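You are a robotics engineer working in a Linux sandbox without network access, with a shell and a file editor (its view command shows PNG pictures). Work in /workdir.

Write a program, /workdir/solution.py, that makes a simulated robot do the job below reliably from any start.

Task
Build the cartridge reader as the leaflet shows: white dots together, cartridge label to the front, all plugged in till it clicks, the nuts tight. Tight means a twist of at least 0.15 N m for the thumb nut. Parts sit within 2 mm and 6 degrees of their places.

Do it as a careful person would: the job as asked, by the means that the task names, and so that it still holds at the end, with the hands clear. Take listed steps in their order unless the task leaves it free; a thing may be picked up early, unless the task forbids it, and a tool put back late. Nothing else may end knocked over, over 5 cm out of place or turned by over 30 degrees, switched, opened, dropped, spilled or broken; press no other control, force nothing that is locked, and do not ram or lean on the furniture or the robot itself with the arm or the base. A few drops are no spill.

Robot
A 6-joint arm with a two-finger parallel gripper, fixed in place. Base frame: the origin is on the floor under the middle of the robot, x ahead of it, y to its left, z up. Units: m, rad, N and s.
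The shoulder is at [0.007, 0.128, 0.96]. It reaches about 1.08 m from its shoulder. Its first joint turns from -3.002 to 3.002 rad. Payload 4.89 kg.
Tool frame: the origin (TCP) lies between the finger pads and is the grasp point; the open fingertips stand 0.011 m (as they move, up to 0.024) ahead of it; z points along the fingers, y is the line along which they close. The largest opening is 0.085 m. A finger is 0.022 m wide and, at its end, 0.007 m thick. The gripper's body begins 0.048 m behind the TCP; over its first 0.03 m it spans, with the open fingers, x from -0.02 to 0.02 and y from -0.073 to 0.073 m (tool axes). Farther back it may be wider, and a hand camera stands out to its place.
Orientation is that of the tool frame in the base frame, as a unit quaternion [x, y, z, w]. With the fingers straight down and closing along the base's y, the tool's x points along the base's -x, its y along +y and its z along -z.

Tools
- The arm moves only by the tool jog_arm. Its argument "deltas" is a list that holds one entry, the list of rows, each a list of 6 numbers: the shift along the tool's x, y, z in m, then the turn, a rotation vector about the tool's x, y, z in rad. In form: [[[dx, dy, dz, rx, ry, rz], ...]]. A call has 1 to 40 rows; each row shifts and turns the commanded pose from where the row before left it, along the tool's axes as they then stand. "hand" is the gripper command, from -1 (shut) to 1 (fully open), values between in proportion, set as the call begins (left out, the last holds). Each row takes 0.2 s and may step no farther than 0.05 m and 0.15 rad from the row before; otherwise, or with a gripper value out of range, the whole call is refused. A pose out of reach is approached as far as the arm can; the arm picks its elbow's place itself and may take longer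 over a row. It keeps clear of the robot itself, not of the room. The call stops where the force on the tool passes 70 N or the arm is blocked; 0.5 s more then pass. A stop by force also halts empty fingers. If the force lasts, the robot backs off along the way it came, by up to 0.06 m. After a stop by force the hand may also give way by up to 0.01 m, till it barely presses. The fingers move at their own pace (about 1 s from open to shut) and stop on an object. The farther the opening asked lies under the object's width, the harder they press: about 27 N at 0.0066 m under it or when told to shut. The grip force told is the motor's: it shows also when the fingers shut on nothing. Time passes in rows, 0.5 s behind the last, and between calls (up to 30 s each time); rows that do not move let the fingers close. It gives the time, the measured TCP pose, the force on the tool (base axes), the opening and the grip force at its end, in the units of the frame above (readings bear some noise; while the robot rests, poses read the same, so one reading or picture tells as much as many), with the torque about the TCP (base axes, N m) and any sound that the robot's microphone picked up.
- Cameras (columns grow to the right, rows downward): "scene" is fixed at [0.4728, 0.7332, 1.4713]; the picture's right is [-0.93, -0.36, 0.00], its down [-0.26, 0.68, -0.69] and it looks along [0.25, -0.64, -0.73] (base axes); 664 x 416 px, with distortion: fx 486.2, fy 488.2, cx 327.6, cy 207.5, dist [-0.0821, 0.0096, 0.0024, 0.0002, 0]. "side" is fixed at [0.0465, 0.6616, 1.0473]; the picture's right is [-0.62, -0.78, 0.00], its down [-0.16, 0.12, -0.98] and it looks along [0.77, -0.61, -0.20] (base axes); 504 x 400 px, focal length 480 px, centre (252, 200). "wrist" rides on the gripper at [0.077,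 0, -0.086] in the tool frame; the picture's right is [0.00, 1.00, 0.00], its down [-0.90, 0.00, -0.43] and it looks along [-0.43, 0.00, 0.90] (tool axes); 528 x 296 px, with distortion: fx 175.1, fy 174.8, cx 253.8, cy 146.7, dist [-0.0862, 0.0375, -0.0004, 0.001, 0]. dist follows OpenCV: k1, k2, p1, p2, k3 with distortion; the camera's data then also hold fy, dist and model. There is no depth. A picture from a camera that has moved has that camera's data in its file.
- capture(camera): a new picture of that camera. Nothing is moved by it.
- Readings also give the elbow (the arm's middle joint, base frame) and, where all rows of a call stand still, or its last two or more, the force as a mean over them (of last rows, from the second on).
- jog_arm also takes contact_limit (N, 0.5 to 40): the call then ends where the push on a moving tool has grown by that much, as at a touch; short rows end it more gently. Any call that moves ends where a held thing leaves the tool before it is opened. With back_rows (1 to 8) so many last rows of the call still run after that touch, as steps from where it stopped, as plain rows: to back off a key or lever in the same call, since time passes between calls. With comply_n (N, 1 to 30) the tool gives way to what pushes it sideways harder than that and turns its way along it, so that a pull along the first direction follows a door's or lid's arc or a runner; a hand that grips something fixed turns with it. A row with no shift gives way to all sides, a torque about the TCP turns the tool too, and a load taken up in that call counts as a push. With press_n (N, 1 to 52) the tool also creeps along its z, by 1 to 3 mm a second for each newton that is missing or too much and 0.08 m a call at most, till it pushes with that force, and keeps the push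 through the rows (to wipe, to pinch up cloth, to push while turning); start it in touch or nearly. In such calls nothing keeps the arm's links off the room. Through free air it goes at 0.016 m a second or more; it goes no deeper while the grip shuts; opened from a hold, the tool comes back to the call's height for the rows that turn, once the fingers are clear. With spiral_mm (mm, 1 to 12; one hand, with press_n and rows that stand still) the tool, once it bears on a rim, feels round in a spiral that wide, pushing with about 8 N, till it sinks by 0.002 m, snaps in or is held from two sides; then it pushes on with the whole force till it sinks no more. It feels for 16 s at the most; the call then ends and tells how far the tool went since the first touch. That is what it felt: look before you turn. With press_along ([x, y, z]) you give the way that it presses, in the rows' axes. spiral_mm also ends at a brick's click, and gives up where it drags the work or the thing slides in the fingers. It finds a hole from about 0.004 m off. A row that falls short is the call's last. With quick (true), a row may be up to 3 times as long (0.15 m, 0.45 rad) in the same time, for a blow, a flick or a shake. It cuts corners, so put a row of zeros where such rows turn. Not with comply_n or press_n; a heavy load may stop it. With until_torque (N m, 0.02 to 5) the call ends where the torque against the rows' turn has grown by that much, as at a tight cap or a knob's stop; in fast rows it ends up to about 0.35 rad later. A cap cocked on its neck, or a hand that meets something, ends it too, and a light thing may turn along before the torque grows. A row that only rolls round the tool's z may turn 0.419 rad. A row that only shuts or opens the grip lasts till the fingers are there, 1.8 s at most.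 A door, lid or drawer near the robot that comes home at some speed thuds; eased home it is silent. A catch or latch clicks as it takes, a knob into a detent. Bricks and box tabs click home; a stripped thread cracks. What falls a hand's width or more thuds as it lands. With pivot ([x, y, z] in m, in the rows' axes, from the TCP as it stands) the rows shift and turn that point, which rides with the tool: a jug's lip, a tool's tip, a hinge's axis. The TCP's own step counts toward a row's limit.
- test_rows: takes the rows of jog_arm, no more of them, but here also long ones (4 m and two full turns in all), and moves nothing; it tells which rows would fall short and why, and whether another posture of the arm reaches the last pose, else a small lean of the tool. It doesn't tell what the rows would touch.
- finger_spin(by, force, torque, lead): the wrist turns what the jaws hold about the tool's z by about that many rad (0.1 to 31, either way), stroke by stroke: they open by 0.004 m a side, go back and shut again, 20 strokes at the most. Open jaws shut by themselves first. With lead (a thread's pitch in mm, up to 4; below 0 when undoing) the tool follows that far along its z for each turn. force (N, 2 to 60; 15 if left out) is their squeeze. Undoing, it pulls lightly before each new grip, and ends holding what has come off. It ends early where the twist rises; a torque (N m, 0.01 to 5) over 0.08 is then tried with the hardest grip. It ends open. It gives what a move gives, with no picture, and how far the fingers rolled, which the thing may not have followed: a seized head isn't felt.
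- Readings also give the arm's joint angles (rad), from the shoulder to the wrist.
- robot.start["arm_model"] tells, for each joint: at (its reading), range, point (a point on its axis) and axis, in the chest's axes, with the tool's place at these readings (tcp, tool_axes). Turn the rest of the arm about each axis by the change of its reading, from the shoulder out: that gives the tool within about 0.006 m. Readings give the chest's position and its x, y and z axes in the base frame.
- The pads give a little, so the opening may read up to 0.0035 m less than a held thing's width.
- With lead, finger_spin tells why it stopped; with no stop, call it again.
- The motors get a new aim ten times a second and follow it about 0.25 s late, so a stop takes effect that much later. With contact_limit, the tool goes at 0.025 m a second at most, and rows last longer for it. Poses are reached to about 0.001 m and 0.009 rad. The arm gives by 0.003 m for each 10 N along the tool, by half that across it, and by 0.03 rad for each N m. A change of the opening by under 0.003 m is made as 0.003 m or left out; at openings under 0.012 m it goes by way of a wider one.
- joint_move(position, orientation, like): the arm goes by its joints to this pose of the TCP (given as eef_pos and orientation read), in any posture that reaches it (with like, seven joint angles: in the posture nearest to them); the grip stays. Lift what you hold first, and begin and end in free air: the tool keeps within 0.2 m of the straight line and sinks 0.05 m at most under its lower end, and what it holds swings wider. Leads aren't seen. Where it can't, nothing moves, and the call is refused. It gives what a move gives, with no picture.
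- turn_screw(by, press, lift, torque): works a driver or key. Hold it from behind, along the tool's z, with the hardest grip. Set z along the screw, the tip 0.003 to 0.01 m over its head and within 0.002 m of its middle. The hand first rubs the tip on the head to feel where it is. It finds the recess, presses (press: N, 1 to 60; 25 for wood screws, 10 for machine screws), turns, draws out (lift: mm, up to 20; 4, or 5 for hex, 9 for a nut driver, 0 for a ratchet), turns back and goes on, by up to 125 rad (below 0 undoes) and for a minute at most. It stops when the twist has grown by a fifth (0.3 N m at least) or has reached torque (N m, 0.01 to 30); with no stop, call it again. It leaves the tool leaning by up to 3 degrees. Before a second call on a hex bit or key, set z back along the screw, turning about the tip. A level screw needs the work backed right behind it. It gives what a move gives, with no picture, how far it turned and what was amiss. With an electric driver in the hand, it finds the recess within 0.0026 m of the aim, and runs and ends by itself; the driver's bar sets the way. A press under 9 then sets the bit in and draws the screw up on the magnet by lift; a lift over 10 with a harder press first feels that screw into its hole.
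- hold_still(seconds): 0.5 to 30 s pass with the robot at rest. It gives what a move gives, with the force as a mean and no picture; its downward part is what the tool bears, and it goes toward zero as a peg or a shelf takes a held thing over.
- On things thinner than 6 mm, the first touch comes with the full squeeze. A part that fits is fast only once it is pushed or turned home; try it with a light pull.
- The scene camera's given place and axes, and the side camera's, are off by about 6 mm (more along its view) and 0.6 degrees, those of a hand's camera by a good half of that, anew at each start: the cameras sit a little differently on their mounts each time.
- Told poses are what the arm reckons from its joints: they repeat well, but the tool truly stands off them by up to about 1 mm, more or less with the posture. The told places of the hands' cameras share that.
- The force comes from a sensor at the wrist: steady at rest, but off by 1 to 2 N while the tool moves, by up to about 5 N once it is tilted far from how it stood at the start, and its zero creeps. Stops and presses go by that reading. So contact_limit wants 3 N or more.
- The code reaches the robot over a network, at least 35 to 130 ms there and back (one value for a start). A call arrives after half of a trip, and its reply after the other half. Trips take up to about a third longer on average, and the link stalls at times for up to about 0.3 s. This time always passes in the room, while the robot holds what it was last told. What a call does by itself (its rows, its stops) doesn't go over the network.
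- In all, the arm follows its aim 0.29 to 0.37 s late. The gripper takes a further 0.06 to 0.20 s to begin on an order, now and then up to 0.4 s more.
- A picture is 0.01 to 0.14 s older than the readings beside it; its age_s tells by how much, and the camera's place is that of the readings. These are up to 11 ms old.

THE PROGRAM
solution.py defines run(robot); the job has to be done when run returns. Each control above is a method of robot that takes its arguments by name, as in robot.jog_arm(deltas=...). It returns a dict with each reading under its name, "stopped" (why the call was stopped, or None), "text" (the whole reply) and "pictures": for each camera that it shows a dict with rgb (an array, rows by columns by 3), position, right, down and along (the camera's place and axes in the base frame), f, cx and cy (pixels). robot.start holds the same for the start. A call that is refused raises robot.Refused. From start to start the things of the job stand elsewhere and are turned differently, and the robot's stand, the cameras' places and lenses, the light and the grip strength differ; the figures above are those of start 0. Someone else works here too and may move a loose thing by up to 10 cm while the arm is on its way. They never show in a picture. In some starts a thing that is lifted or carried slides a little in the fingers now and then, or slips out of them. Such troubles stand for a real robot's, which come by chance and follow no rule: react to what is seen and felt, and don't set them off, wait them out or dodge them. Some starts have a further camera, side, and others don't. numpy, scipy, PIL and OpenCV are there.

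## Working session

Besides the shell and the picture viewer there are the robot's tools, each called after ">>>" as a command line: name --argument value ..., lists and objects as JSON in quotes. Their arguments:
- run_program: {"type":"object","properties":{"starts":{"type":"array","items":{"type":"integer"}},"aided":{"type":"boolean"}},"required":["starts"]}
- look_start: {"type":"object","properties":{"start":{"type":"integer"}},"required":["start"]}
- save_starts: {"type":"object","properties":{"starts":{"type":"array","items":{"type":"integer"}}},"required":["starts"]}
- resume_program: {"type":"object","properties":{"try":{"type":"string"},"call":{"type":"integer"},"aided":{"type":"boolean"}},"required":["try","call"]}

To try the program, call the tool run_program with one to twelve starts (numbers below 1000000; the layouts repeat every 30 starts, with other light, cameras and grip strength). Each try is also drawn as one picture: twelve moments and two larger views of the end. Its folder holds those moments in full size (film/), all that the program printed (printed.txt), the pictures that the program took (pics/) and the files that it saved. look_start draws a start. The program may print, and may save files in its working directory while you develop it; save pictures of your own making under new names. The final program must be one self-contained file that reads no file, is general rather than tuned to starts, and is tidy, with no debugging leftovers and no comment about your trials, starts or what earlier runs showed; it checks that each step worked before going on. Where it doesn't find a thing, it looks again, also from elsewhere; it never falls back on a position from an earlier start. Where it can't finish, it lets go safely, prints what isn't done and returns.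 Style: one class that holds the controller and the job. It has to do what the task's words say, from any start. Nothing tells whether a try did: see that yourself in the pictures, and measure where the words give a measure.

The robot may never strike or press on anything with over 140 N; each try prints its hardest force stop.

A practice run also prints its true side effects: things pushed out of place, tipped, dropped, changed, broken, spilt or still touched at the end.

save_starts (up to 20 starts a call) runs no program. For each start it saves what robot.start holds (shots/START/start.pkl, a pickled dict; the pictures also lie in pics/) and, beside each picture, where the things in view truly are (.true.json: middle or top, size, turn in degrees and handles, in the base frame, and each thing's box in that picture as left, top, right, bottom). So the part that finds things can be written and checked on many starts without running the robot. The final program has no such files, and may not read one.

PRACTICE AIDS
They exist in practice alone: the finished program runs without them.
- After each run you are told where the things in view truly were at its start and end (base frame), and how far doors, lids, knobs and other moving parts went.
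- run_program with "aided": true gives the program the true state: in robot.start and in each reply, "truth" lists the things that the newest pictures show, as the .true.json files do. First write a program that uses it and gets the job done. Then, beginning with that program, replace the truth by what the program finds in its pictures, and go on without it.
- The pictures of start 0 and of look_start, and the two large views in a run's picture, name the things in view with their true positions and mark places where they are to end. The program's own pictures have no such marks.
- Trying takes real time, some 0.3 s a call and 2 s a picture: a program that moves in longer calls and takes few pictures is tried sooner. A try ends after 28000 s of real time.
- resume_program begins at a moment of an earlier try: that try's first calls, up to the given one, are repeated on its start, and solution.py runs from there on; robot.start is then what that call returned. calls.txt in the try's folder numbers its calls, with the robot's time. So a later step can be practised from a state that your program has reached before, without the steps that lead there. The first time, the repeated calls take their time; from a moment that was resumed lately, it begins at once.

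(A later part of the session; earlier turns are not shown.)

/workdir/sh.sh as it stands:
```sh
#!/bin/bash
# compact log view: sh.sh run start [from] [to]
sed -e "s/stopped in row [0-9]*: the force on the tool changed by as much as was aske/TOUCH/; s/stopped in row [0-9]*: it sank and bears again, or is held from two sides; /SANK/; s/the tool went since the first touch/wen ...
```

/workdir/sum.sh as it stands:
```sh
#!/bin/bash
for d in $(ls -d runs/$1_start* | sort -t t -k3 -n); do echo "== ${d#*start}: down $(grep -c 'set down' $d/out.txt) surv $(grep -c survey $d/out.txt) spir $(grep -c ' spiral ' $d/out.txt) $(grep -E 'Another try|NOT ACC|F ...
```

>>> run_program --starts '[83,85,93,94,95,96,97,98,99,100,101,102]' --aided true

```text
start 83: the program ran to its end; ended at 1362 s after 832 calls; force stops 0; side effects: none; picture: runs/038_start83/film.png
truly, at the start (base frame, m): spacer middle [0.605, 0.159, 0.749], turned 72.0 degrees; spacer middle [0.604, 0.074, 0.749], turned 119.0 degrees; spacer middle [0.564, 0.189, 0.746], turned -97.0 degrees; spacer middle [0.586, 0.236, 0.749], turned 40.0 degrees; reader board middle [0.8, 0.351, 0.771], turned -90.0 degrees; clear cover middle [0.826, -0.079, 0.759], turned 165.0 degrees; memory chip middle [0.677, 0.259, 0.748], turned 22.0 degrees; memory chip middle [0.583, 0.306, 0.748], turned -21.0 degrees; controller module middle [0.685, 0.361, 0.751], turned -90.0 degrees; display module middle [0.589, 0.368, 0.75], turned 67.0 degrees; thumb nut middle [0.685, -0.004, 0.75], turned -90.0 degrees; thumb nut middle [0.685, -0.059, 0.75], turned -90.0 degrees; thumb nut middle [0.644, 0.003, 0.75], turned 77.0 degrees; thumb nut middle [0.625, -0.059, 0.75], turned -90.0 degrees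; menu knob middle [0.618, -0.223, 0.747], turned 131.0 degrees; game cartridge middle [0.685, -0.126, 0.773], turned -90.0 degrees
truly, at the end (base frame, m): reader board middle [0.736, 0.136, 0.784], turned -90.0 degrees; clear cover middle [0.736, 0.136, 0.783], turned -90.0 degrees; memory chip middle [0.745, 0.178, 0.77], turned -90.0 degrees; memory chip middle [0.709, 0.178, 0.77], turned -90.0 degrees; controller module middle [0.744, 0.126, 0.774], turned -90.0 degrees; display module middle [0.706, 0.127, 0.774], turned -90.0 degrees; thumb nut middle [0.788, 0.061, 0.801], turned -82.0 degrees; thumb nut middle [0.788, 0.211, 0.796], turned -122.0 degrees; thumb nut middle [0.684, 0.212, 0.801], turned 80.0 degrees; thumb nut middle [0.684, 0.062, 0.801], turned -86.0 degrees; menu knob middle [0.724, 0.086, 0.8], turned 120.0 degrees; game cartridge middle [0.777, 0.136, 0.798], turned -90.0 degrees; reader base middle [0.736, 0.136, 0.772], turned -90.0 degrees; reader kit mat middle [0.725, 0.136, 0.746], turned -90.0 degrees; cartridge reader leaflet middle [1.064, 0.187, 0.873], turned -82.0 degrees

start 85: the program ran to its end; ended at 1622 s after 1011 calls; force stops 0; side effects: none; picture: runs/038_start85/film.png
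truly, at the start (base frame, m): spacer middle [0.487, 0.151, 0.749], turned 152.0 degrees; spacer middle [0.487, 0.055, 0.749], turned -78.0 degrees; spacer middle [0.535, -0.031, 0.749], turned 1.0 degrees; spacer middle [0.467, -0.122, 0.745], turned -9.0 degrees; reader board middle [0.72, 0.262, 0.771], turned 144.0 degrees; clear cover middle [0.7, -0.179, 0.761], turned -90.0 degrees; memory chip middle [0.585, 0.164, 0.748], turned -89.0 degrees; memory chip middle [0.53, 0.045, 0.748], turned 4.0 degrees; controller module middle [0.574, 0.255, 0.751], turned 136.0 degrees; display module middle [0.494, 0.328, 0.75], turned 104.0 degrees; thumb nut middle [0.595, -0.088, 0.75], turned 94.0 degrees; thumb nut middle [0.585, -0.159, 0.75], turned -90.0 degrees; thumb nut middle [0.518, -0.095, 0.75], turned 54.0 degrees; thumb nut middle [0.525, -0.159, 0.75], turned -90.0 degrees; menu knob middle [0.477, -0.34, 0.747], turned 96.0 degrees; game cartridge middle [0.585, -0.226, 0.773], turned -90.0 degrees
truly, at the end (base frame, m): reader board middle [0.636, 0.036, 0.784], turned -90.0 degrees; clear cover middle [0.636, 0.036, 0.782], turned -90.0 degrees; memory chip middle [0.608, 0.078, 0.77], turned -90.0 degrees; memory chip middle [0.644, 0.078, 0.77], turned -90.0 degrees; controller module middle [0.644, 0.026, 0.774], turned -90.0 degrees; display module middle [0.606, 0.026, 0.774], turned -90.0 degrees; thumb nut middle [0.584, -0.039, 0.801], turned 134.0 degrees; thumb nut middle [0.688, -0.039, 0.801], turned -76.0 degrees; thumb nut middle [0.688, 0.111, 0.796], turned 10.0 degrees; thumb nut middle [0.584, 0.111, 0.801], turned -100.0 degrees; menu knob middle [0.625, -0.014, 0.8], turned 102.0 degrees; game cartridge middle [0.676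, 0.036, 0.798], turned -90.0 degrees; reader base middle [0.636, 0.036, 0.772], turned -90.0 degrees; reader kit mat middle [0.625, 0.036, 0.746], turned -90.0 degrees; cartridge reader leaflet middle [0.95, -0.041, 0.873], turned -91.0 degrees

start 93: the program ran to its end; ended at 1345 s after 854 calls; force stops 0; side effects: none; picture: runs/038_start93/film.png
truly, at the start (base frame, m): spacer middle [0.52, 0.039, 0.749], turned -3.0 degrees; spacer middle [0.495, 0.15, 0.749], turned 140.0 degrees; spacer middle [0.584, -0.022, 0.749], turned -87.0 degrees; spacer middle [0.468, 0.216, 0.747], turned -170.0 degrees; reader board middle [0.714, 0.356, 0.771], turned 11.0 degrees; clear cover middle [0.7, -0.129, 0.761], turned -90.0 degrees; memory chip middle [0.608, 0.199, 0.748], turned -163.0 degrees; memory chip middle [0.467, -0.005, 0.747], turned 12.0 degrees; controller module middle [0.585, 0.311, 0.751], turned -90.0 degrees; display module middle [0.489, 0.342, 0.75], turned 102.0 degrees; thumb nut middle [0.585, -0.054, 0.75], turned -90.0 degrees; thumb nut middle [0.569, -0.116, 0.75], turned -47.0 degrees; thumb nut middle [0.525, -0.054, 0.75], turned -90.0 degrees; thumb nut middle [0.525, -0.109, 0.75], turned -90.0 degrees; menu knob middle [0.495, -0.168, 0.751], turned -164.0 degrees; game cartridge middle [0.585, -0.176, 0.773], turned -90.0 degrees
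truly, at the end (base frame, m): spacer middle [0.688, 0.162, 0.759], turned 12.0 degrees; spacer middle [0.689, 0.012, 0.759], turned 146.0 degrees; spacer middle [0.584, 0.161, 0.759], turned -38.0 degrees; spacer middle [0.585, 0.01, 0.759], turned -151.0 degrees; reader board middle [0.636, 0.086, 0.784], turned -89.0 degrees; clear cover middle [0.636, 0.086, 0.782], turned -89.0 degrees; memory chip middle [0.644, 0.128, 0.77], turned -89.0 degrees; memory chip middle [0.608, 0.128, 0.77], turned -89.0 degrees; controller module middle [0.644, 0.076, 0.775], turned -89.0 degrees; display module middle [0.606, 0.076, 0.774], turned -89.0 degrees; thumb nut middle [0.583, 0.161, 0.801], turned -91.0 degrees; thumb nut middle [0.687, 0.162, 0.796], turned -97.0 degrees; thumb nut middle [0.688, 0.012, 0.801], turned -92.0 degrees; thumb nut middle [0.584, 0.011, 0.801], turned -98.0 degrees; menu knob middle [0.625, 0.036, 0.8], turned -156.0 degrees; game cartridge middle [0.676, 0.087, 0.798], turned -89.0 degrees

start 94: the program ran to its end; ended at 1720 s after 1173 calls; force stops 0; side effects: none; picture: runs/038_start94/film.png
truly, at the start (base frame, m): spacer middle [0.766, 0.299, 0.749], turned 34.0 degrees; spacer middle [0.768, -0.044, 0.749], turned 25.0 degrees; spacer middle [0.63, 0.171, 0.749], turned -118.0 degrees; spacer middle [0.617, 0.013, 0.745], turned -31.0 degrees; reader board middle [0.85, 0.301, 0.771], turned -90.0 degrees; clear cover middle [0.862, -0.103, 0.761], turned 92.0 degrees; memory chip middle [0.76, 0.215, 0.748], turned -71.0 degrees; memory chip middle [0.699, 0.231, 0.748], turned -11.0 degrees; controller module middle [0.735, 0.311, 0.751], turned -90.0 degrees; display module middle [0.615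, 0.317, 0.749], turned -10.0 degrees; thumb nut middle [0.735, -0.054, 0.75], turned -90.0 degrees; thumb nut middle [0.735, -0.109, 0.75], turned -90.0 degrees; thumb nut middle [0.693, -0.043, 0.75], turned 115.0 degrees; thumb nut middle [0.675, -0.109, 0.75], turned -90.0 degrees; menu knob middle [0.642, -0.168, 0.751], turned 139.0 degrees; game cartridge middle [0.735, -0.176, 0.773], turned -90.0 degrees
truly, at the end (base frame, m): spacer middle [0.838, 0.161, 0.759], turned 35.0 degrees; spacer middle [0.734, 0.011, 0.759], turned 50.0 degrees; spacer middle [0.734, 0.161, 0.759], turned -109.0 degrees; spacer middle [0.838, 0.011, 0.759], turned -37.0 degrees; reader board middle [0.787, 0.086, 0.784], turned -90.0 degrees; clear cover middle [0.787, 0.086, 0.782], turned -90.0 degrees; memory chip middle [0.795, 0.128, 0.77], turned -90.0 degrees; memory chip middle [0.759, 0.128, 0.77], turned -90.0 degrees; controller module middle [0.794, 0.076, 0.775], turned -90.0 degrees; display module middle [0.757, 0.076, 0.774], turned -90.0 degrees; thumb nut middle [0.838, 0.011, 0.801], turned -83.0 degrees; thumb nut middle [0.838, 0.161, 0.796], turned -118.0 degrees; thumb nut middle [0.734, 0.161, 0.801], turned 111.0 degrees; thumb nut middle [0.734, 0.011, 0.801], turned -89.0 degrees; menu knob middle [0.774, 0.036, 0.8], turned 140.0 degrees; game cartridge middle [0.683, -0.095, 0.748], turned -28.0 degrees

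start 95: the program ran to its end; ended at 1455 s after 967 calls; force stops 0; side effects: none; picture: runs/038_start95/film.png
truly, at the start (base frame, m): spacer middle [0.616, 0.251, 0.745], turned 76.0 degrees; spacer middle [0.692, 0.079, 0.749], turned -76.0 degrees; spacer middle [0.754, -0.031, 0.749], turned -146.0 degrees; spacer middle [0.617, 0.086, 0.745], turned 0.0 degrees; reader board middle [0.881, 0.291, 0.768], turned -177.0 degrees; clear cover middle [0.862, -0.104, 0.761], turned 93.0 degrees; memory chip middle [0.744, 0.276, 0.748], turned 24.0 degrees; memory chip middle [0.648, 0.159, 0.748], turned -51.0 degrees; controller module middle [0.752, 0.351, 0.751], turned 119.0 degrees; display module middle [0.621, 0.336, 0.75], turned -4.0 degrees; thumb nut middle [0.716, -0.046, 0.75], turned -81.0 degrees; thumb nut middle [0.735, -0.109, 0.75], turned -90.0 degrees; thumb nut middle [0.675, -0.054, 0.75], turned -90.0 degrees; thumb nut middle [0.665, -0.115, 0.75], turned -169.0 degrees; menu knob middle [0.656, -0.194, 0.751], turned -163.0 degrees; game cartridge middle [0.735, -0.176, 0.773], turned -90.0 degrees
truly, at the end (base frame, m): spacer middle [0.734, 0.012, 0.759], turned 82.0 degrees; spacer middle [0.735, 0.162, 0.759], turned -78.0 degrees; spacer middle [0.838, 0.012, 0.759], turned -13.0 degrees; reader board middle [0.786, 0.087, 0.784], turned -90.0 degrees; clear cover middle [0.786, 0.088, 0.783], turned -90.0 degrees; memory chip middle [0.758, 0.129, 0.77], turned -90.0 degrees; memory chip middle [0.794, 0.129, 0.77], turned -91.0 degrees; controller module middle [0.794, 0.077, 0.774], turned -90.0 degrees; display module middle [0.756, 0.077, 0.774], turned -90.0 degrees; thumb nut middle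 [0.734, 0.162, 0.801], turned -83.0 degrees; thumb nut middle [0.838, 0.162, 0.796], turned -116.0 degrees; thumb nut middle [0.733, 0.012, 0.801], turned -89.0 degrees; thumb nut middle [0.837, 0.012, 0.801], turned -163.0 degrees; menu knob middle [0.774, 0.037, 0.8], turned -163.0 degrees; game cartridge middle [0.826, 0.087, 0.798], turned -91.0 degrees; reader base middle [0.786, 0.087, 0.772], turned -90.0 degrees

start 96: the program ran to its end; ended at 1321 s after 829 calls; force stops 0; side effects: none; picture: runs/038_start96/film.png
truly, at the start (base frame, m): spacer middle [0.794, 0.25, 0.749], turned -64.0 degrees; spacer middle [0.609, 0.073, 0.749], turned 31.0 degrees; spacer middle [0.59, 0.112, 0.749], turned -58.0 degrees; spacer middle [0.615, 0.191, 0.749], turned -36.0 degrees; reader board middle [0.807, 0.345, 0.769], turned -176.0 degrees; clear cover middle [0.813, -0.122, 0.761], turned 75.0 degrees; memory chip middle [0.697, 0.248, 0.748], turned -40.0 degrees; memory chip middle [0.603, 0.256, 0.748], turned 85.0 degrees; controller module middle [0.685, 0.311, 0.751], turned -90.0 degrees; display module middle [0.578, 0.312, 0.748], turned 73.0 degrees; thumb nut middle [0.685, -0.054, 0.75], turned -90.0 degrees; thumb nut middle [0.685, -0.109, 0.75], turned -90.0 degrees; thumb nut middle [0.643, -0.064, 0.75], turned 134.0 degrees; thumb nut middle [0.625, -0.109, 0.75], turned -90.0 degrees; menu knob middle [0.613, -0.202, 0.751], turned 151.0 degrees; game cartridge middle [0.685, -0.176, 0.773], turned -90.0 degrees
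truly, at the end (base frame, m): spacer middle [0.684, 0.01, 0.759], turned 20.0 degrees; spacer middle [0.683, 0.16, 0.759], turned -65.0 degrees; spacer middle [0.788, 0.011, 0.759], turned -28.0 degrees; reader board middle [0.736, 0.086, 0.784], turned -90.0 degrees; clear cover middle [0.736, 0.085, 0.783], turned -90.0 degrees; memory chip middle [0.744, 0.128, 0.77], turned -89.0 degrees; memory chip middle [0.708, 0.128, 0.77], turned -90.0 degrees; controller module middle [0.744, 0.075, 0.774], turned -90.0 degrees; display module middle [0.706, 0.075, 0.774], turned -90.0 degrees; thumb nut middle [0.683, 0.16, 0.801], turned -89.0 degrees; thumb nut middle [0.787, 0.161, 0.796], turned -118.0 degrees; thumb nut middle [0.684, 0.01, 0.801], turned 136.0 degrees; thumb nut middle [0.788, 0.011, 0.801], turned -92.0 degrees; menu knob middle [0.724, 0.036, 0.8], turned 147.0 degrees; game cartridge middle [0.776, 0.086, 0.798], turned -89.0 degrees; reader base middle [0.735, 0.086, 0.772], turned -90.0 degrees

start 97: the program ran to its end; ended at 1596 s after 1059 calls; force stops 0; side effects: none; picture: runs/038_start97/film.png
truly, at the start (base frame, m): spacer middle [0.556, 0.042, 0.749], turned -160.0 degrees; spacer middle [0.517, 0.151, 0.745], turned -89.0 degrees; spacer middle [0.666, -0.026, 0.749], turned -166.0 degrees; spacer middle [0.516, 0.225, 0.746], turned 98.0 degrees; reader board middle [0.761, 0.371, 0.771], turned -93.0 degrees; clear cover middle [0.75, -0.079, 0.761], turned -90.0 degrees; memory chip middle [0.653, 0.251, 0.748], turned 18.0 degrees; memory chip middle [0.534, -0.012, 0.748], turned 90.0 degrees; controller module middle [0.635, 0.361, 0.751], turned -90.0 degrees; display module middle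 [0.521, 0.36, 0.75], turned -9.0 degrees; thumb nut middle [0.65, 0.015, 0.75], turned -37.0 degrees; thumb nut middle [0.635, -0.059, 0.75], turned -90.0 degrees; thumb nut middle [0.575, -0.004, 0.75], turned -90.0 degrees; thumb nut middle [0.575, -0.059, 0.75], turned -90.0 degrees; menu knob middle [0.528, -0.22, 0.747], turned 50.0 degrees; game cartridge middle [0.635, -0.126, 0.773], turned -90.0 degrees
truly, at the end (base frame, m): reader board middle [0.686, 0.136, 0.784], turned -90.0 degrees; clear cover middle [0.686, 0.137, 0.782], turned -90.0 degrees; memory chip middle [0.658, 0.178, 0.77], turned -90.0 degrees; memory chip middle [0.694, 0.178, 0.77], turned -90.0 degrees; controller module middle [0.694, 0.126, 0.774], turned -90.0 degrees; display module middle [0.656, 0.126, 0.774], turned -90.0 degrees; thumb nut middle [0.737, 0.061, 0.801], turned 21.0 degrees; thumb nut middle [0.738, 0.211, 0.796], turned -114.0 degrees; thumb nut middle [0.634, 0.212, 0.801], turned -83.0 degrees; thumb nut middle [0.633, 0.062, 0.801], turned -89.0 degrees; menu knob middle [0.674, 0.086, 0.8], turned 55.0 degrees; game cartridge middle [0.726, 0.136, 0.798], turned -90.0 degrees; reader base middle [0.685, 0.136, 0.772], turned -90.0 degrees; reader kit mat middle [0.675, 0.136, 0.746], turned -90.0 degrees; cartridge reader leaflet middle [1.01, 0.253, 0.873], turned -80.0 degrees

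start 98: the program ran to its end; ended at 1394 s after 832 calls; force stops 0; side effects: none; picture: runs/038_start98/film.png
truly, at the start (base frame, m): spacer middle [0.583, 0.178, 0.749], turned 121.0 degrees; spacer middle [0.631, 0.301, 0.749], turned -5.0 degrees; spacer middle [0.586, 0.086, 0.749], turned 23.0 degrees; spacer middle [0.648, 0.088, 0.749], turned -110.0 degrees; reader board middle [0.8, 0.401, 0.771], turned -90.0 degrees; clear cover middle [0.832, -0.025, 0.761], turned -69.0 degrees; memory chip middle [0.712, 0.353, 0.748], turned 97.0 degrees; memory chip middle [0.62, 0.166, 0.749], turned 107.0 degrees; controller module middle [0.567, 0.42, 0.749], turned -161.0 degrees; display module middle [0.704, 0.496, 0.75], turned -113.0 degrees; thumb nut middle [0.685, 0.046, 0.75], turned -90.0 degrees; thumb nut middle [0.685, -0.009, 0.75], turned -90.0 degrees; thumb nut middle [0.625, 0.046, 0.75], turned -90.0 degrees; thumb nut middle [0.625, -0.009, 0.75], turned -90.0 degrees; menu knob middle [0.635, -0.175, 0.747], turned 42.0 degrees; game cartridge middle [0.685, -0.076, 0.773], turned -90.0 degrees
truly, at the end (base frame, m): reader board middle [0.736, 0.186, 0.784], turned -90.0 degrees; clear cover middle [0.736, 0.186, 0.783], turned -90.0 degrees; memory chip middle [0.708, 0.228, 0.77], turned -90.0 degrees; memory chip middle [0.744, 0.228, 0.77], turned -90.0 degrees; controller module middle [0.744, 0.176, 0.774], turned -90.0 degrees; display module middle [0.706, 0.176, 0.774], turned -90.0 degrees; thumb nut middle [0.787, 0.111, 0.801], turned -73.0 degrees; thumb nut middle [0.787, 0.261, 0.796], turned -103.0 degrees; thumb nut middle [0.683, 0.261, 0.801], turned -80.0 degrees; thumb nut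 middle [0.683, 0.111, 0.801], turned -81.0 degrees; menu knob middle [0.724, 0.136, 0.8], turned 42.0 degrees; game cartridge middle [0.776, 0.186, 0.798], turned -90.0 degrees; reader base middle [0.735, 0.186, 0.772], turned -90.0 degrees; reader kit mat middle [0.725, 0.186, 0.746], turned -90.0 degrees; cartridge reader leaflet middle [1.048, 0.217, 0.873], turned -88.0 degrees

start 99: the program ran to its end; ended at 1342 s after 837 calls; force stops 0; side effects: none; picture: runs/038_start99/film.png
truly, at the start (base frame, m): spacer middle [0.722, 0.254, 0.749], turned -12.0 degrees; spacer middle [0.698, 0.107, 0.749], turned 103.0 degrees; spacer middle [0.665, 0.244, 0.745], turned -140.0 degrees; spacer middle [0.683, -0.004, 0.749], turned -83.0 degrees; reader board middle [0.927, 0.28, 0.768], turned 168.0 degrees; clear cover middle [0.92, -0.132, 0.761], turned -36.0 degrees; memory chip middle [0.779, 0.262, 0.748], turned -177.0 degrees; memory chip middle [0.665, 0.125, 0.746], turned 99.0 degrees; controller module middle [0.698, 0.3, 0.751], turned 41.0 degrees; display module middle [0.667, 0.404, 0.748], turned 32.0 degrees; thumb nut middle [0.785, -0.054, 0.75], turned -90.0 degrees; thumb nut middle [0.785, -0.109, 0.75], turned -90.0 degrees; thumb nut middle [0.725, -0.054, 0.75], turned -90.0 degrees; thumb nut middle [0.738, -0.107, 0.75], turned 28.0 degrees; menu knob middle [0.743, -0.256, 0.747], turned -97.0 degrees; game cartridge middle [0.785, -0.176, 0.773], turned -90.0 degrees
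truly, at the end (base frame, m): spacer middle [0.888, 0.162, 0.759], turned -14.0 degrees; spacer middle [0.889, 0.012, 0.759], turned 105.0 degrees; spacer middle [0.785, 0.011, 0.759], turned -140.0 degrees; spacer middle [0.784, 0.161, 0.759], turned -81.0 degrees; reader board middle [0.836, 0.086, 0.784], turned -90.0 degrees; clear cover middle [0.836, 0.087, 0.783], turned -90.0 degrees; memory chip middle [0.844, 0.128, 0.77], turned -90.0 degrees; memory chip middle [0.808, 0.128, 0.77], turned -90.0 degrees; controller module middle [0.844, 0.076, 0.774], turned -90.0 degrees; display module middle [0.806, 0.076, 0.774], turned -90.0 degrees; thumb nut middle [0.784, 0.161, 0.801], turned -86.0 degrees; thumb nut middle [0.888, 0.011, 0.801], turned -64.0 degrees; thumb nut middle [0.888, 0.161, 0.796], turned -127.0 degrees; thumb nut middle [0.784, 0.011, 0.801], turned 22.0 degrees; menu knob middle [0.825, 0.036, 0.8], turned -97.0 degrees; game cartridge middle [0.877, 0.086, 0.798], turned -89.0 degrees

start 100: the program ran to its end; ended at 1342 s after 834 calls; force stops 0; side effects: none; picture: runs/038_start100/film.png
truly, at the start (base frame, m): spacer middle [0.539, 0.075, 0.749], turned -119.0 degrees; spacer middle [0.531, 0.02, 0.749], turned -104.0 degrees; spacer middle [0.533, 0.181, 0.749], turned 76.0 degrees; spacer middle [0.592, 0.24, 0.749], turned -10.0 degrees; reader board middle [0.796, 0.329, 0.771], turned 90.0 degrees; clear cover middle [0.758, -0.065, 0.761], turned 75.0 degrees; memory chip middle [0.635, 0.286, 0.748], turned -90.0 degrees; memory chip middle [0.539, 0.235, 0.748], turned -40.0 degrees; controller module middle [0.526, 0.377, 0.751], turned -45.0 degrees; display module middle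 [0.607, 0.351, 0.75], turned 139.0 degrees; thumb nut middle [0.635, -0.004, 0.75], turned -90.0 degrees; thumb nut middle [0.635, -0.059, 0.75], turned -90.0 degrees; thumb nut middle [0.575, -0.004, 0.75], turned -90.0 degrees; thumb nut middle [0.571, -0.046, 0.75], turned -171.0 degrees; menu knob middle [0.73, -0.231, 0.747], turned -44.0 degrees; game cartridge middle [0.635, -0.126, 0.773], turned -90.0 degrees
truly, at the end (base frame, m): spacer middle [0.738, 0.211, 0.759], turned -120.0 degrees; spacer middle [0.738, 0.061, 0.759], turned -103.0 degrees; spacer middle [0.634, 0.212, 0.759], turned 75.0 degrees; spacer middle [0.633, 0.062, 0.759], turned -14.0 degrees; reader board middle [0.686, 0.136, 0.784], turned -90.0 degrees; clear cover middle [0.686, 0.136, 0.783], turned -90.0 degrees; memory chip middle [0.694, 0.178, 0.77], turned -90.0 degrees; memory chip middle [0.658, 0.178, 0.77], turned -90.0 degrees; controller module middle [0.694, 0.126, 0.774], turned -90.0 degrees; display module middle [0.656, 0.126, 0.774], turned -90.0 degrees; thumb nut middle [0.633, 0.062, 0.801], turned -81.0 degrees; thumb nut middle [0.738, 0.211, 0.796], turned -113.0 degrees; thumb nut middle [0.634, 0.212, 0.801], turned -84.0 degrees; thumb nut middle [0.737, 0.061, 0.801], turned -177.0 degrees; menu knob middle [0.674, 0.086, 0.8], turned -44.0 degrees; game cartridge middle [0.726, 0.136, 0.798], turned -90.0 degrees

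start 101: the program ran to its end; ended at 1277 s after 807 calls; force stops 0; side effects: none; picture: runs/038_start101/film.png
truly, at the start (base frame, m): spacer middle [0.516, 0.292, 0.745], turned -141.0 degrees; spacer middle [0.531, 0.079, 0.749], turned 30.0 degrees; spacer middle [0.527, 0.114, 0.749], turned 111.0 degrees; spacer middle [0.579, 0.31, 0.749], turned 81.0 degrees; reader board middle [0.75, 0.351, 0.771], turned -90.0 degrees; clear cover middle [0.777, -0.08, 0.759], turned 167.0 degrees; memory chip middle [0.635, 0.286, 0.748], turned -90.0 degrees; memory chip middle [0.571, 0.164, 0.749], turned -35.0 degrees; controller module middle [0.651, 0.429, 0.751], turned -41.0 degrees; display module middle [0.542, 0.368, 0.75], turned 66.0 degrees; thumb nut middle [0.617, -0.008, 0.75], turned 20.0 degrees; thumb nut middle [0.635, -0.059, 0.75], turned -90.0 degrees; thumb nut middle [0.575, -0.004, 0.75], turned -90.0 degrees; thumb nut middle [0.558, -0.04, 0.75], turned 103.0 degrees; menu knob middle [0.588, -0.123, 0.751], turned 86.0 degrees; game cartridge middle [0.635, -0.126, 0.773], turned -90.0 degrees
truly, at the end (base frame, m): reader board middle [0.686, 0.136, 0.784], turned -90.0 degrees; clear cover middle [0.686, 0.137, 0.782], turned -90.0 degrees; memory chip middle [0.658, 0.178, 0.77], turned -90.0 degrees; memory chip middle [0.694, 0.178, 0.77], turned -90.0 degrees; controller module middle [0.694, 0.126, 0.774], turned -90.0 degrees; display module middle [0.656, 0.126, 0.774], turned -90.0 degrees; thumb nut middle [0.738, 0.062, 0.801], turned 17.0 degrees; thumb nut middle [0.737, 0.212, 0.796], turned -108.0 degrees; thumb nut middle [0.633, 0.211, 0.801], turned -84.0 degrees; thumb nut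 middle [0.634, 0.061, 0.801], turned 92.0 degrees; menu knob middle [0.674, 0.086, 0.8], turned 89.0 degrees; game cartridge middle [0.726, 0.136, 0.798], turned -89.0 degrees; reader base middle [0.686, 0.136, 0.772], turned -90.0 degrees; reader kit mat middle [0.675, 0.136, 0.746], turned -90.0 degrees; cartridge reader leaflet middle [1.028, 0.16, 0.873], turned -100.0 degrees

start 102: the program ran to its end; ended at 1277 s after 782 calls; force stops 0; side effects: none; picture: runs/038_start102/film.png
truly, at the start (base frame, m): spacer middle [0.562, 0.121, 0.749], turned 134.0 degrees; spacer middle [0.535, 0.183, 0.749], turned -165.0 degrees; spacer middle [0.593, 0.137, 0.749], turned -74.0 degrees; spacer middle [0.538, 0.228, 0.749], turned 52.0 degrees; reader board middle [0.75, 0.251, 0.771], turned -90.0 degrees; clear cover middle [0.75, -0.179, 0.761], turned -90.0 degrees; memory chip middle [0.627, 0.181, 0.748], turned 158.0 degrees; memory chip middle [0.575, 0.186, 0.748], turned 90.0 degrees; controller module middle [0.567, 0.329, 0.751], turned 169.0 degrees; display module middle [0.611, 0.265, 0.75], turned -135.0 degrees; thumb nut middle [0.635, -0.104, 0.75], turned -90.0 degrees; thumb nut middle [0.635, -0.159, 0.75], turned -90.0 degrees; thumb nut middle [0.575, -0.104, 0.75], turned -90.0 degrees; thumb nut middle [0.575, -0.159, 0.75], turned -90.0 degrees; menu knob middle [0.668, -0.294, 0.749], turned -12.0 degrees; game cartridge middle [0.635, -0.226, 0.773], turned -90.0 degrees
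truly, at the end (base frame, m): spacer middle [0.634, 0.111, 0.759], turned 148.0 degrees; spacer middle [0.739, -0.038, 0.759], turned -152.0 degrees; spacer middle [0.635, -0.039, 0.759], turned -66.0 degrees; spacer middle [0.738, 0.111, 0.759], turned 44.0 degrees; reader board middle [0.686, 0.036, 0.784], turned -90.0 degrees; clear cover middle [0.686, 0.036, 0.783], turned -90.0 degrees; memory chip middle [0.658, 0.078, 0.77], turned -90.0 degrees; memory chip middle [0.694, 0.078, 0.77], turned -89.0 degrees; controller module middle [0.694, 0.026, 0.774], turned -90.0 degrees; display module middle [0.656, 0.026, 0.774], turned -90.0 degrees; thumb nut middle [0.738, -0.038, 0.801], turned -92.0 degrees; thumb nut middle [0.633, 0.111, 0.801], turned -93.0 degrees; thumb nut middle [0.737, 0.112, 0.796], turned -139.0 degrees; thumb nut middle [0.634, -0.039, 0.801], turned -100.0 degrees; menu knob middle [0.675, -0.014, 0.8], turned 34.0 degrees; game cartridge middle [0.727, 0.036, 0.798], turned -89.0 degrees
```

```bash
cd /workdir; ./sum.sh 038 | cut -c1-330; grep -h RECHECK runs/038_start*/out.txt | cut -c1-160; grep -h -E " (eased|opened) " runs/038_start85/out.txt | cut -c1-100 | head -40
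```

```text
== 83: down 6 surv 2 spir 0 cartridge: injected drop.|NA inf|cartridge: injected drop.|NA inf|FINISHED|
== 85: down 10 surv 3 spir 0 cartridge: injected drop.|NA inf|cartridge: injected drop.|NA inf|FINISHED|
== 93: down 5 surv 1 spir 1 display: the grip missed it.|NA inf|cartridge: injected drop.|NA inf|cartridge: injected drop.|NA inf|FINISHED|
== 94: down 4 surv 8 spir 0 spacer: the grip missed it.|NA inf|spacer: it slipped out of the fingers.|NA inf|chip: it slipped out of the fingers.|NA inf|cover: it slipped out of the fingers.|NA inf|cartridge: injected drop.|NA inf|cartridge: it slipped out of the fingers.|NA inf|Not finished: the cartridge wasn't found.|
== 95: down 6 surv 3 spir 0 cartridge: injected drop.|NA inf|cartridge: injected drop.|NA inf|FINISHED|
== 96: down 5 surv 1 spir 0 cover: it slipped out of the fingers.|NA inf|cartridge: injected drop.|NA inf|cartridge: injected drop.|NA inf|FINISHED|
== 97: down 11 surv 2 spir 0 cartridge: injected drop.|NA inf|cartridge: the grip missed it.|NA inf|cartridge: the grip missed it.|NA inf|cartridge: the grip missed it.|NA inf|cartridge: injected drop.|NA inf|FINISHED|
== 98: down 5 surv 1 spir 0 cartridge: injected drop.|NA inf|cartridge: injected drop.|NA inf|cartridge: it slipped out of the fingers.|NA inf|FINISHED|
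== 99: down 6 surv 1 spir 0 cartridge: injected drop.|NA inf|cartridge: injected drop.|NA inf|cartridge: it sits askew in the fingers.|NA inf|FINISHED|
== 100: down 6 surv 1 spir 1 cartridge: injected drop.|NA inf|cartridge: injected drop.|NA inf|FINISHED|
== 101: down 5 surv 1 spir 0 cartridge: injected drop.|NA inf|cartridge: injected drop.|NA inf|FINISHED|
== 102: down 4 surv 1 spir 0 cartridge: injected drop.|NA inf|cartridge: injected drop.|NA inf|FINISHED|
RECHECK 0.15 ['fingers rolled: 0.0', 'strokes: 2', 'stopped: the twist at the wrist rose to the torque asked for']
RECHECK 0.2 ['fingers rolled: 0.0', 'strokes: 2', 'stopped: the twist at the wrist rose to the torque asked for']
RECHECK 0.3 ['fingers rolled: 0.0', 'strokes: 2', 'stopped: the twist at the wrist rose to the torque asked for']
RECHECK 0.15 ['fingers rolled: 0.017', 'strokes: 2', 'stopped: the twist at the wrist rose to the torque asked for']
RECHECK 0.2 ['fingers rolled: 0.663', 'strokes: 2', 'stopped: the twist at the wrist rose to the torque asked for']
RECHECK 0.3 ['fingers rolled: 0.995', 'strokes: 1']
RECHECK 0.15 ['fingers rolled: 0.122', 'strokes: 2', 'stopped: the twist at the wrist rose to the torque asked for']
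RECHECK 0.2 ['fingers rolled: 0.0', 'strokes: 2', 'stopped: the twist at the wrist rose to the torque asked for']
RECHECK 0.3 ['fingers rolled: 0.0', 'strokes: 2', 'stopped: the twist at the wrist rose to the torque asked for']
RECHECK 0.15 ['fingers rolled: 0.0', 'strokes: 2', 'stopped: the twist at the wrist rose to the torque asked for']
RECHECK 0.2 ['fingers rolled: 0.0', 'strokes: 2', 'stopped: the twist at the wrist rose to the torque asked for']
RECHECK 0.3 ['fingers rolled: 0.0', 'strokes: 2', 'stopped: the twist at the wrist rose to the torque asked for']
RECHECK 0.15 ['fingers rolled: 0.0', 'strokes: 2', 'stopped: the twist at the wrist rose to the torque asked for']
RECHECK 0.2 ['fingers rolled: 0.0', 'strokes: 2', 'stopped: the twist at the wrist rose to the torque asked for']
RECHECK 0.3 ['fingers rolled: 0.0', 'strokes: 2', 'stopped: the twist at the wrist rose to the torque asked for']
RECHECK 0.15 ['fingers rolled: 0.332', 'strokes: 2', 'stopped: the twist at the wrist rose to the torque asked for']
RECHECK 0.2 ['fingers rolled: 0.0', 'strokes: 2', 'stopped: the twist at the wrist rose to the torque asked for']
RECHECK 0.3 ['fingers rolled: 0.0', 'strokes: 2', 'stopped: the twist at the wrist rose to the torque asked for']
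RECHECK 0.15 ['fingers rolled: 0.0', 'strokes: 2', 'stopped: the twist at the wrist rose to the torque asked for']
RECHECK 0.2 ['fingers rolled: 0.017', 'strokes: 2', 'stopped: the twist at the wrist rose to the torque asked for']
RECHECK 0.3 ['fingers rolled: 0.017', 'strokes: 2', 'stopped: the twist at the wrist rose to the torque asked for']
RECHECK 0.15 ['fingers rolled: 0.0', 'strokes: 2', 'stopped: the twist at the wrist rose to the torque asked for']
RECHECK 0.2 ['fingers rolled: 0.017', 'strokes: 2', 'stopped: the twist at the wrist rose to the torque asked for']
RECHECK 0.3 ['fingers rolled: 0.017', 'strokes: 2', 'stopped: the twist at the wrist rose to the torque asked for']
RECHECK 0.15 ['fingers rolled: 0.0', 'strokes: 2', 'stopped: the twist at the wrist rose to the torque asked for']
RECHECK 0.2 ['fingers rolled: 0.017', 'strokes: 2', 'stopped: the twist at the wrist rose to the torque asked for']
RECHECK 0.3 ['fingers rolled: 0.0', 'strokes: 2', 'stopped: the twist at the wrist rose to the torque asked for']
RECHECK 0.15 ['fingers rolled: 0.0', 'strokes: 2', 'stopped: the twist at the wrist rose to the torque asked for']
RECHECK 0.2 ['fingers rolled: 0.017', 'strokes: 2', 'stopped: the twist at the wrist rose to the torque asked for']
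RECHECK 0.3 ['fingers rolled: 0.017', 'strokes: 2', 'stopped: the twist at the wrist rose to the torque asked for']
RECHECK 0.15 ['fingers rolled: 0.0', 'strokes: 2', 'stopped: the twist at the wrist rose to the torque asked for']
RECHECK 0.2 ['fingers rolled: 0.0', 'strokes: 2', 'stopped: the twist at the wrist rose to the torque asked for']
RECHECK 0.3 ['fingers rolled: 0.0', 'strokes: 2', 'stopped: the twist at the wrist rose to the torque asked for']
RECHECK 0.15 ['fingers rolled: 0.017', 'strokes: 2', 'stopped: the twist at the wrist rose to the torque asked for']
RECHECK 0.2 ['fingers rolled: 0.017', 'strokes: 2', 'stopped: the twist at the wrist rose to the torque asked for']
RECHECK 0.3 ['fingers rolled: 0.017', 'strokes: 2', 'stopped: the twist at the wrist rose to the torque asked for']
104 p29 opened spacer 778.4 [0.7, -0.8, 0.4]
153 p39 opened spacer 778.4 [-0.1, 0.3, 0.6]
200 p49 opened spacer 778.9 [1.0, 0.0, -0.7]
243 p58 opened spacer 769.6 [-0.2, -0.5, 0.6]
282 p64 opened spacer 778.6 [0.5, -0.2, -0.1]
335 p73 opened board 793.5 [-0.5, -0.2, -0.2]
375 p82 opened chip 771.6 [0.7, 0.6, 0.0]
416 p88 eased chip 793.8 [0.8, -0.5, 3.4]
418 p88 opened chip 792.7 [0.0, 0.1, -0.2]
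463 p98 eased chip 793.8 [-0.8, 0.6, 3.3]
464 p98 opened chip 791.9 [1.0, 0.9, -0.2]
513 p108 eased display 795.8 [-1.5, 0.7, 7.2]
514 p108 eased display 796.0 [0.3, 0.3, 0.7]
516 p108 opened display 795.1 [0.1, 0.4, 0.4]
564 p118 eased controller 796.3 [-0.9, 0.5, 8.2]
565 p118 eased controller 796.3 [0.6, 0.4, 0.5]
566 p118 opened controller 796.3 [0.1, 0.2, 0.8]
615 p127 opened cover 816.6 [-0.5, 0.2, -0.1]
857 p147 opened nut 821.4 [0.3, 0.7, 0.1]
899 p157 opened nut 821.8 [0.8, 1.0, 0.2]
942 p167 eased nut 821.9 [-3.0, -1.1, 2.8]
945 p167 opened nut 821.9 [-0.2, 0.4, -0.6]
1044 p177 eased knob 822.0 [-0.7, 1.0, 6.2]
1046 p177 eased knob 822.0 [0.1, 1.0, 3.4]
1047 p177 opened knob 820.8 [0.4, 0.8, 0.2]
1086 p186 opened cartridge 879.5 [0.5, 0.7, -0.9]
1152 p203 opened cartridge 766.4 [0.5, 0.9, -0.1]
1184 p203 opened cartridge 783.4 [1.2, -1.1, -0.3]
1227 p212 opened cartridge 811.8 [1.0, 0.1, 0.3]
1377 p261 opened cartridge 768.0 [-0.3, 0.8, 0.7]
1406 p261 opened cartridge 783.0 [1.3, -0.6, 0.1]
1442 p266 opened cartridge 880.6 [0.1, 0.4, -0.5]
1496 p283 opened cartridge 809.5 [-0.1, 1.0, 0.3]
1535 p288 opened cartridge 768.1 [0.5, 0.3, 0.1]
1564 p288 opened cartridge 784.7 [1.2, -0.8, 0.9]
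1607 p294 eased cartridge 835.7 [0.1, -1.6, 8.6]
1608 p294 eased cartridge 835.7 [1.4, -1.7, 4.3]
1610 p294 opened cartridge 835.7 [0.4, 0.4, 0.3]
```

```bash
cd /workdir; for s in 94 85; do echo "=== $s"; ./sh.sh 038 $s | sed -n '/== step 16/,$p' | grep -v -E "^ [0-9]+ #|track base|score cart|opened|eased" | cut -c1-170; done
```

```text
=== 94
== step 16 after call 839 time 1326 cpu 74
1336 p267 free cartridge [ 735.6 -175.4 771.9] yaw 0.1 tilt 1.2 | err [ 0.6 0.6 -1.1] yaw 0 true tilt 0
1336 p267 found cartridge [ 735.9 -175.7 772. ] yaw 0.2 tilt 0.0 | err [ 0.9 0.3 -1. ] yaw 0 true tilt 0
1344 p267 gripped cartridge [ 735.9 -175.7 772. ] yaw 0.2 tilt 0.0 | err [ 0.9 0.3 -1. ] yaw 0 true tilt 0 8.9 9.0 [ 0. 0. 0. 0. 0. 180.]
1344 p268 first cartridge [-0. 1.] True
1351 p269 INJECTED cartridge 0.61
Another try at the cartridge: injected drop.
 NOT ACCEPTED inf [(array([ 5., -139., 27.]), -167.0, 90)]
1372 p276 edge cartridge [793.6 -51.3 772.3] yaw -0.0 tilt 0.0 | err [1.5 1.7 2.3] yaw 77 true tilt 90 0.74
1380 p280 edge cartridge [792.3 -52.5 772.3] yaw -0.0 tilt 0.0 | err [0.3 0.5 2.3] yaw 77 true tilt 90 0.73
1388 p284 stray cartridge [792.3 -52.5 772.3] yaw -0.0 tilt 0.0 | err [0.3 0.5 2.3] yaw 77 true tilt 90
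1396 p284 gripped cartridge [792.3 -52.5 772.3] yaw -0.0 tilt 0.0 | err [0.3 0.5 2.3] yaw 77 true tilt 90 9.2 9.0 [ 0. 0. 0. 0. -0. 180.]
1396 p285 first cartridge [0. 4.4] True
1409 p285 set down cartridge [711.3 -89.9 776.6] yaw 160.6 tilt 35.5 | err [-80.7 -36.9 6.6] yaw -109 true tilt 90
1431 p293 found cartridge [683.1 -94.5 749.5] yaw 62.0 tilt 92.8 | err [0.1 0.5 1.5] yaw -0 true tilt 90
1441 p293 gripped cartridge [683.1 -94.5 749.5] yaw -118.1 tilt 92.8 | err [0.1 0.5 1.5] yaw 180 true tilt 90 52.1 51.5 [ -0. -15. 31. -71. -71. -68.]
Another try at the cartridge: it slipped out of the fingers.
 NOT ACCEPTED inf [(array([-104., -181., 5.]), -28.0, 90)]
1468 p301 edge cartridge [673.8 -99.9 772.3] yaw 70.0 tilt 0.0 | err [-9.2 -4.9 24.3] yaw 8 true tilt 90 0.44
1476 p305 edge cartridge [ 673.8 -122.4 772.3] yaw 70.0 tilt 0.0 | err [ -9.2 -27.4 24.3] yaw 8 true tilt 90 0.44
1483 p309 edge cartridge [ 675. -101.1 772.3] yaw 70.0 tilt 0.0 | err [-8. -6.1 24.3] yaw 8 true tilt 90 0.44
1483 p310 survey
1513 p319 edge cartridge [733.1 -33.6 817.5] yaw 40.0 tilt 0.0 | err [50.1 61.4 69.5] yaw -22 true tilt 90 0.34
1529 p327 edge cartridge [ 674.3 -100.8 772.3] yaw 70.0 tilt 0.0 | err [-8.7 -5.8 24.3] yaw 8 true tilt 90 0.44
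1537 p331 edge cartridge [ 674. -100.5 772.3] yaw 70.0 tilt 0.0 | err [-9. -5.5 24.3] yaw 8 true tilt 90 0.44
1544 p335 edge cartridge [ 674. -121.7 772.3] yaw 70.0 tilt 0.0 | err [ -9. -26.7 24.3] yaw 8 true tilt 90 0.44
1552 p339 edge cartridge [ 675.2 -100.5 772.3] yaw 70.0 tilt 0.0 | err [-7.8 -5.5 24.3] yaw 8 true tilt 90 0.44
1552 p340 survey
1570 p345 edge cartridge [ 670.6 -132.3 772.3] yaw 60.0 tilt 0.0 | err [-12.4 -37.3 24.3] yaw -2 true tilt 90 0.67
1585 p349 edge cartridge [733.1 -33.6 817.5] yaw 40.0 tilt 0.0 | err [50.1 61.4 69.5] yaw -22 true tilt 90 0.34
1600 p357 edge cartridge [ 674.4 -101.1 772.3] yaw 70.0 tilt 0.0 | err [-8.6 -6.1 24.3] yaw 8 true tilt 90 0.44
1616 p365 edge cartridge [ 675.6 -121.1 772.3] yaw 70.0 tilt 0.0 | err [ -7.4 -26.1 24.3] yaw 8 true tilt 90 0.45
1623 p369 edge cartridge [ 675.6 -101.1 772.3] yaw 70.0 tilt 0.0 | err [-7.4 -6.1 24.3] yaw 8 true tilt 90 0.44
1623 p370 survey
1642 p375 edge cartridge [ 669.4 -128.6 772.3] yaw 60.0 tilt 0.0 | err [-13.6 -33.6 24.3] yaw -2 true tilt 90 0.72
1656 p379 edge cartridge [731.9 -33.6 817.5] yaw 40.0 tilt 0.0 | err [48.9 61.4 69.5] yaw -22 true tilt 90 0.34
1687 p395 edge cartridge [ 674.4 -119.8 772.3] yaw 70.0 tilt 0.0 | err [ -8.6 -24.8 24.3] yaw 8 true tilt 90 0.45
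1710 p407 edge cartridge [ 668.1 -117.3 772.3] yaw 70.0 tilt 0.0 | err [-14.9 -22.3 24.3] yaw 8 true tilt 90 0.46
Not finished: the cartridge wasn't found.
=== 85
== step 16 after call 621 time 1058 cpu 47
1068 p185 free cartridge [ 585. -225.2 772.1] yaw 0.3 tilt 1.6 | err [ 0. 0.8 -0.9] yaw 0 true tilt 0
1068 p185 found cartridge [ 585.4 -225.6 772.2] yaw 0.3 tilt 0.0 | err [ 0.4 0.4 -0.8] yaw 0 true tilt 0
1078 p185 gripped cartridge [ 585.4 -225.6 772.2] yaw 0.3 tilt 0.0 | err [ 0.4 0.4 -0.8] yaw 0 true tilt 0 9.3 9.0 [ 0. -0. 0. 0. -0. 180.]
1078 p186 first cartridge [-0. 0.7] True
1084 p187 INJECTED cartridge 0.39
Another try at the cartridge: injected drop.
 NOT ACCEPTED inf [(array([ -45., -144., 4.]), -91.0, 90)]
1123 p202 found cartridge [ 592.6 -107.4 748.4] yaw -0.6 tilt 95.0 | err [0.6 0.6 0.4] yaw 0 true tilt 90
1136 p202 gripped cartridge [ 592.6 -107.4 748.4] yaw 179.0 tilt 95.0 | err [0.6 0.6 0.4] yaw -180 true tilt 90 58.0 58.0 [ 0. -15. 30. -95. 0. 0.]
1151 p203 set down cartridge [545.1 193.3 750.1] yaw 156.8 tilt 90.0 | err [ -34.9 -42.7 -117.9] yaw 55 true tilt 90
1172 p203 gripped cartridge [545.1 193.3 748. ] yaw 156.8 tilt 90.0 | err [ -34.9 -42.7 -120. ] yaw 55 true tilt 90 51.9 51.5 [ -0. -20. 22. -47. 47. 81.]
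1182 p203 set down cartridge [547.7 192.2 772.6] yaw 156.8 tilt 0.0 | err [-32.3 -43.8 -95.4] yaw 55 true tilt 90
1199 p207 edge cartridge [546.4 192.2 772.6] yaw 160.0 tilt 0.0 | err [-0.6 0.2 -0.4] yaw -177 true tilt 180 0.64
1207 p211 stray cartridge [546.4 192.2 772.6] yaw 160.0 tilt 0.0 | err [-0.6 0.2 -0.4] yaw -177 true tilt 180
1215 p211 gripped cartridge [546.4 192.2 772.6] yaw 160.0 tilt 0.0 | err [-0.6 0.2 -0.4] yaw -177 true tilt 180 8.7 9.0 [ 0. 0. 0. 0. 0. 180.]
1215 p212 first cartridge [0. 0.6] True
1225 p212 set down cartridge [585.6 283.3 776.9] yaw -164.4 tilt 35.5 | err [38.6 91.3 3.9] yaw -144 true tilt 180
1249 p220 edge cartridge [549.9 277.7 772.6] yaw 10.0 tilt 0.0 | err [-8.1 11.7 24.6] yaw 8 true tilt 90 0.43
1257 p225 survey
1287 p234 edge cartridge [562.7 92.6 817.8] yaw 10.0 tilt 0.0 | err [ 4.7 -173.4 69.8] yaw 8 true tilt 90 0.25
1296 p238 edge cartridge [527.8 262.9 772.6] yaw 10.0 tilt 0.0 | err [-30.2 -3.1 24.6] yaw 8 true tilt 90 0.46
1304 p242 edge cartridge [550.3 276.7 772.6] yaw 10.0 tilt 0.0 | err [-7.7 10.7 24.6] yaw 8 true tilt 90 0.44
1312 p247 survey
1345 p256 edge cartridge [560.2 115.1 817.8] yaw 10.0 tilt 0.0 | err [ 2.2 -150.9 69.8] yaw 8 true tilt 90 0.27
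1354 p260 found cartridge [558.7 266.7 749.1] yaw 1.9 tilt 92.5 | err [0.7 0.7 1.1] yaw -0 true tilt 90
1366 p260 gripped cartridge [558.7 266.7 749.1] yaw -178.2 tilt 92.5 | err [0.7 0.7 1.1] yaw 180 true tilt 90 51.9 51.5 [ -0. -16. 31. -71. -71. -68.]
1376 p261 set down cartridge [537.2 181.4 748.2] yaw 155.5 tilt 90.0 | err [ -37.8 -53.6 -116.8] yaw 144 true tilt 90
1395 p261 gripped cartridge [537.2 181.4 748. ] yaw 155.5 tilt 90.0 | err [ -37.8 -53.6 -117. ] yaw 144 true tilt 90 51.9 51.5 [ 0. -20. 22. -47. 47. 81.]
1405 p261 set down cartridge [539.7 180.2 772.6] yaw 155.5 tilt 0.0 | err [-35.3 -54.8 -92.4] yaw 144 true tilt 90
1421 p265 free cartridge [538.5 180.7 772.4] yaw -24.4 tilt 1.7 | err [-0.5 0.7 -0.6] yaw 1 true tilt 0
1421 p265 found cartridge [539. 180.2 772.4] yaw -24.3 tilt 0.0 | err [-0. 0.2 -0.6] yaw 1 true tilt 0
1434 p265 gripped cartridge [539. 180.2 772.4] yaw -24.3 tilt 0.0 | err [-0. 0.2 -0.6] yaw 1 true tilt 0 9.3 9.0 [ 0. 0. 0. -0. 0. 0.]
1434 p266 first cartridge [-0. -1.] True
1440 p267 INJECTED cartridge 0.53
Another try at the cartridge: injected drop.
 NOT ACCEPTED inf [(array([-20., 64., 75.]), -114.0, 0)]
1463 p274 edge cartridge [615.8 98.8 817.8] yaw 160.0 tilt 0.0 | err [-0.2 -1.2 -1.2] yaw -176 true tilt 0 0.73
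1471 p278 edge cartridge [618.3 100. 817.8] yaw 150.0 tilt 0.0 | err [ 2.3 0. -1.2] yaw 174 true tilt 0 0.68
1479 p282 stray cartridge [618.3 100. 817.8] yaw -30.0 tilt 0.0 | err [ 2.3 0. -1.2] yaw -6 true tilt 0
1486 p282 gripped cartridge [618.3 100. 817.8] yaw -30.0 tilt 0.0 | err [ 2.3 0. -1.2] yaw -6 true tilt 0 9.3 9.0 [0. 0. 0. 0. 0. 0.]
1486 p283 first cartridge [-0. -0.2] True
1494 p283 set down cartridge [553.5 198.6 776.9] yaw 7.6 tilt 35.5 | err [-64.5 99.6 -43.1] yaw 38 true tilt 0
1510 p287 found cartridge [583.4 191.1 749.1] yaw 16.8 tilt 93.9 | err [0.4 0.1 1.1] yaw -1 true tilt 90
1524 p287 gripped cartridge [583.4 191.1 749.1] yaw -163.2 tilt 93.9 | err [0.4 0.1 1.1] yaw 179 true tilt 90 52.5 51.5 [ 0. -16. 31. -72. -72. -67.]
1534 p288 set down cartridge [537.1 187.3 748.2] yaw 156.2 tilt 90.0 | err [ -38.9 -47.7 -117.8] yaw 142 true tilt 90
1552 p288 gripped cartridge [537.1 187.3 748. ] yaw 156.2 tilt 90.0 | err [ -38.9 -47.7 -118. ] yaw 142 true tilt 90 51.9 51.5 [ 0. -20. 22. -47. 47. 81.]
1562 p288 set down cartridge [539.7 186.2 772.6] yaw 156.2 tilt 0.0 | err [-36.3 -48.8 -93.4] yaw 142 true tilt 90
1579 p292 free cartridge [538.4 187.2 772.4] yaw -23.4 tilt 1.8 | err [-0.6 1.2 -0.6] yaw 1 true tilt 0
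1579 p292 found cartridge [538.9 186.6 772.4] yaw -23.3 tilt 0.0 | err [-0.1 0.6 -0.6] yaw 1 true tilt 0
1591 p292 gripped cartridge [538.9 186.6 772.4] yaw -23.3 tilt 0.0 | err [-0.1 0.6 -0.6] yaw 1 true tilt 0 8.7 9.0 [0. 0. 0. 0. 0. 0.]
1591 p293 first cartridge [-0. -1.] True
1598 p294 slide cartridge [-0. -0.1 0. 0. 0. 0. ]
1602 p294 touch cartridge [ 0.3 -0.2 -9.2 0.1 0.2 0.1]
1604 p294 pressed cartridge [ 0. -0.3 -4.9 -0. 0.2 0.1]
1620 p298 sits cartridge [676.6 36.7 797.5] yaw 0.3 tilt 0.0 | err [ 0.6 0.7 -0.5] yaw 0 true tilt 0 [0.2 0. 0.4 0. ]
1620 p298 done cartridge [676.4 36.7 797.1] yaw 0.3 tilt 0.0 | err [ 0.4 0.7 -0.9] yaw 0 true tilt 0
FINISHED
```

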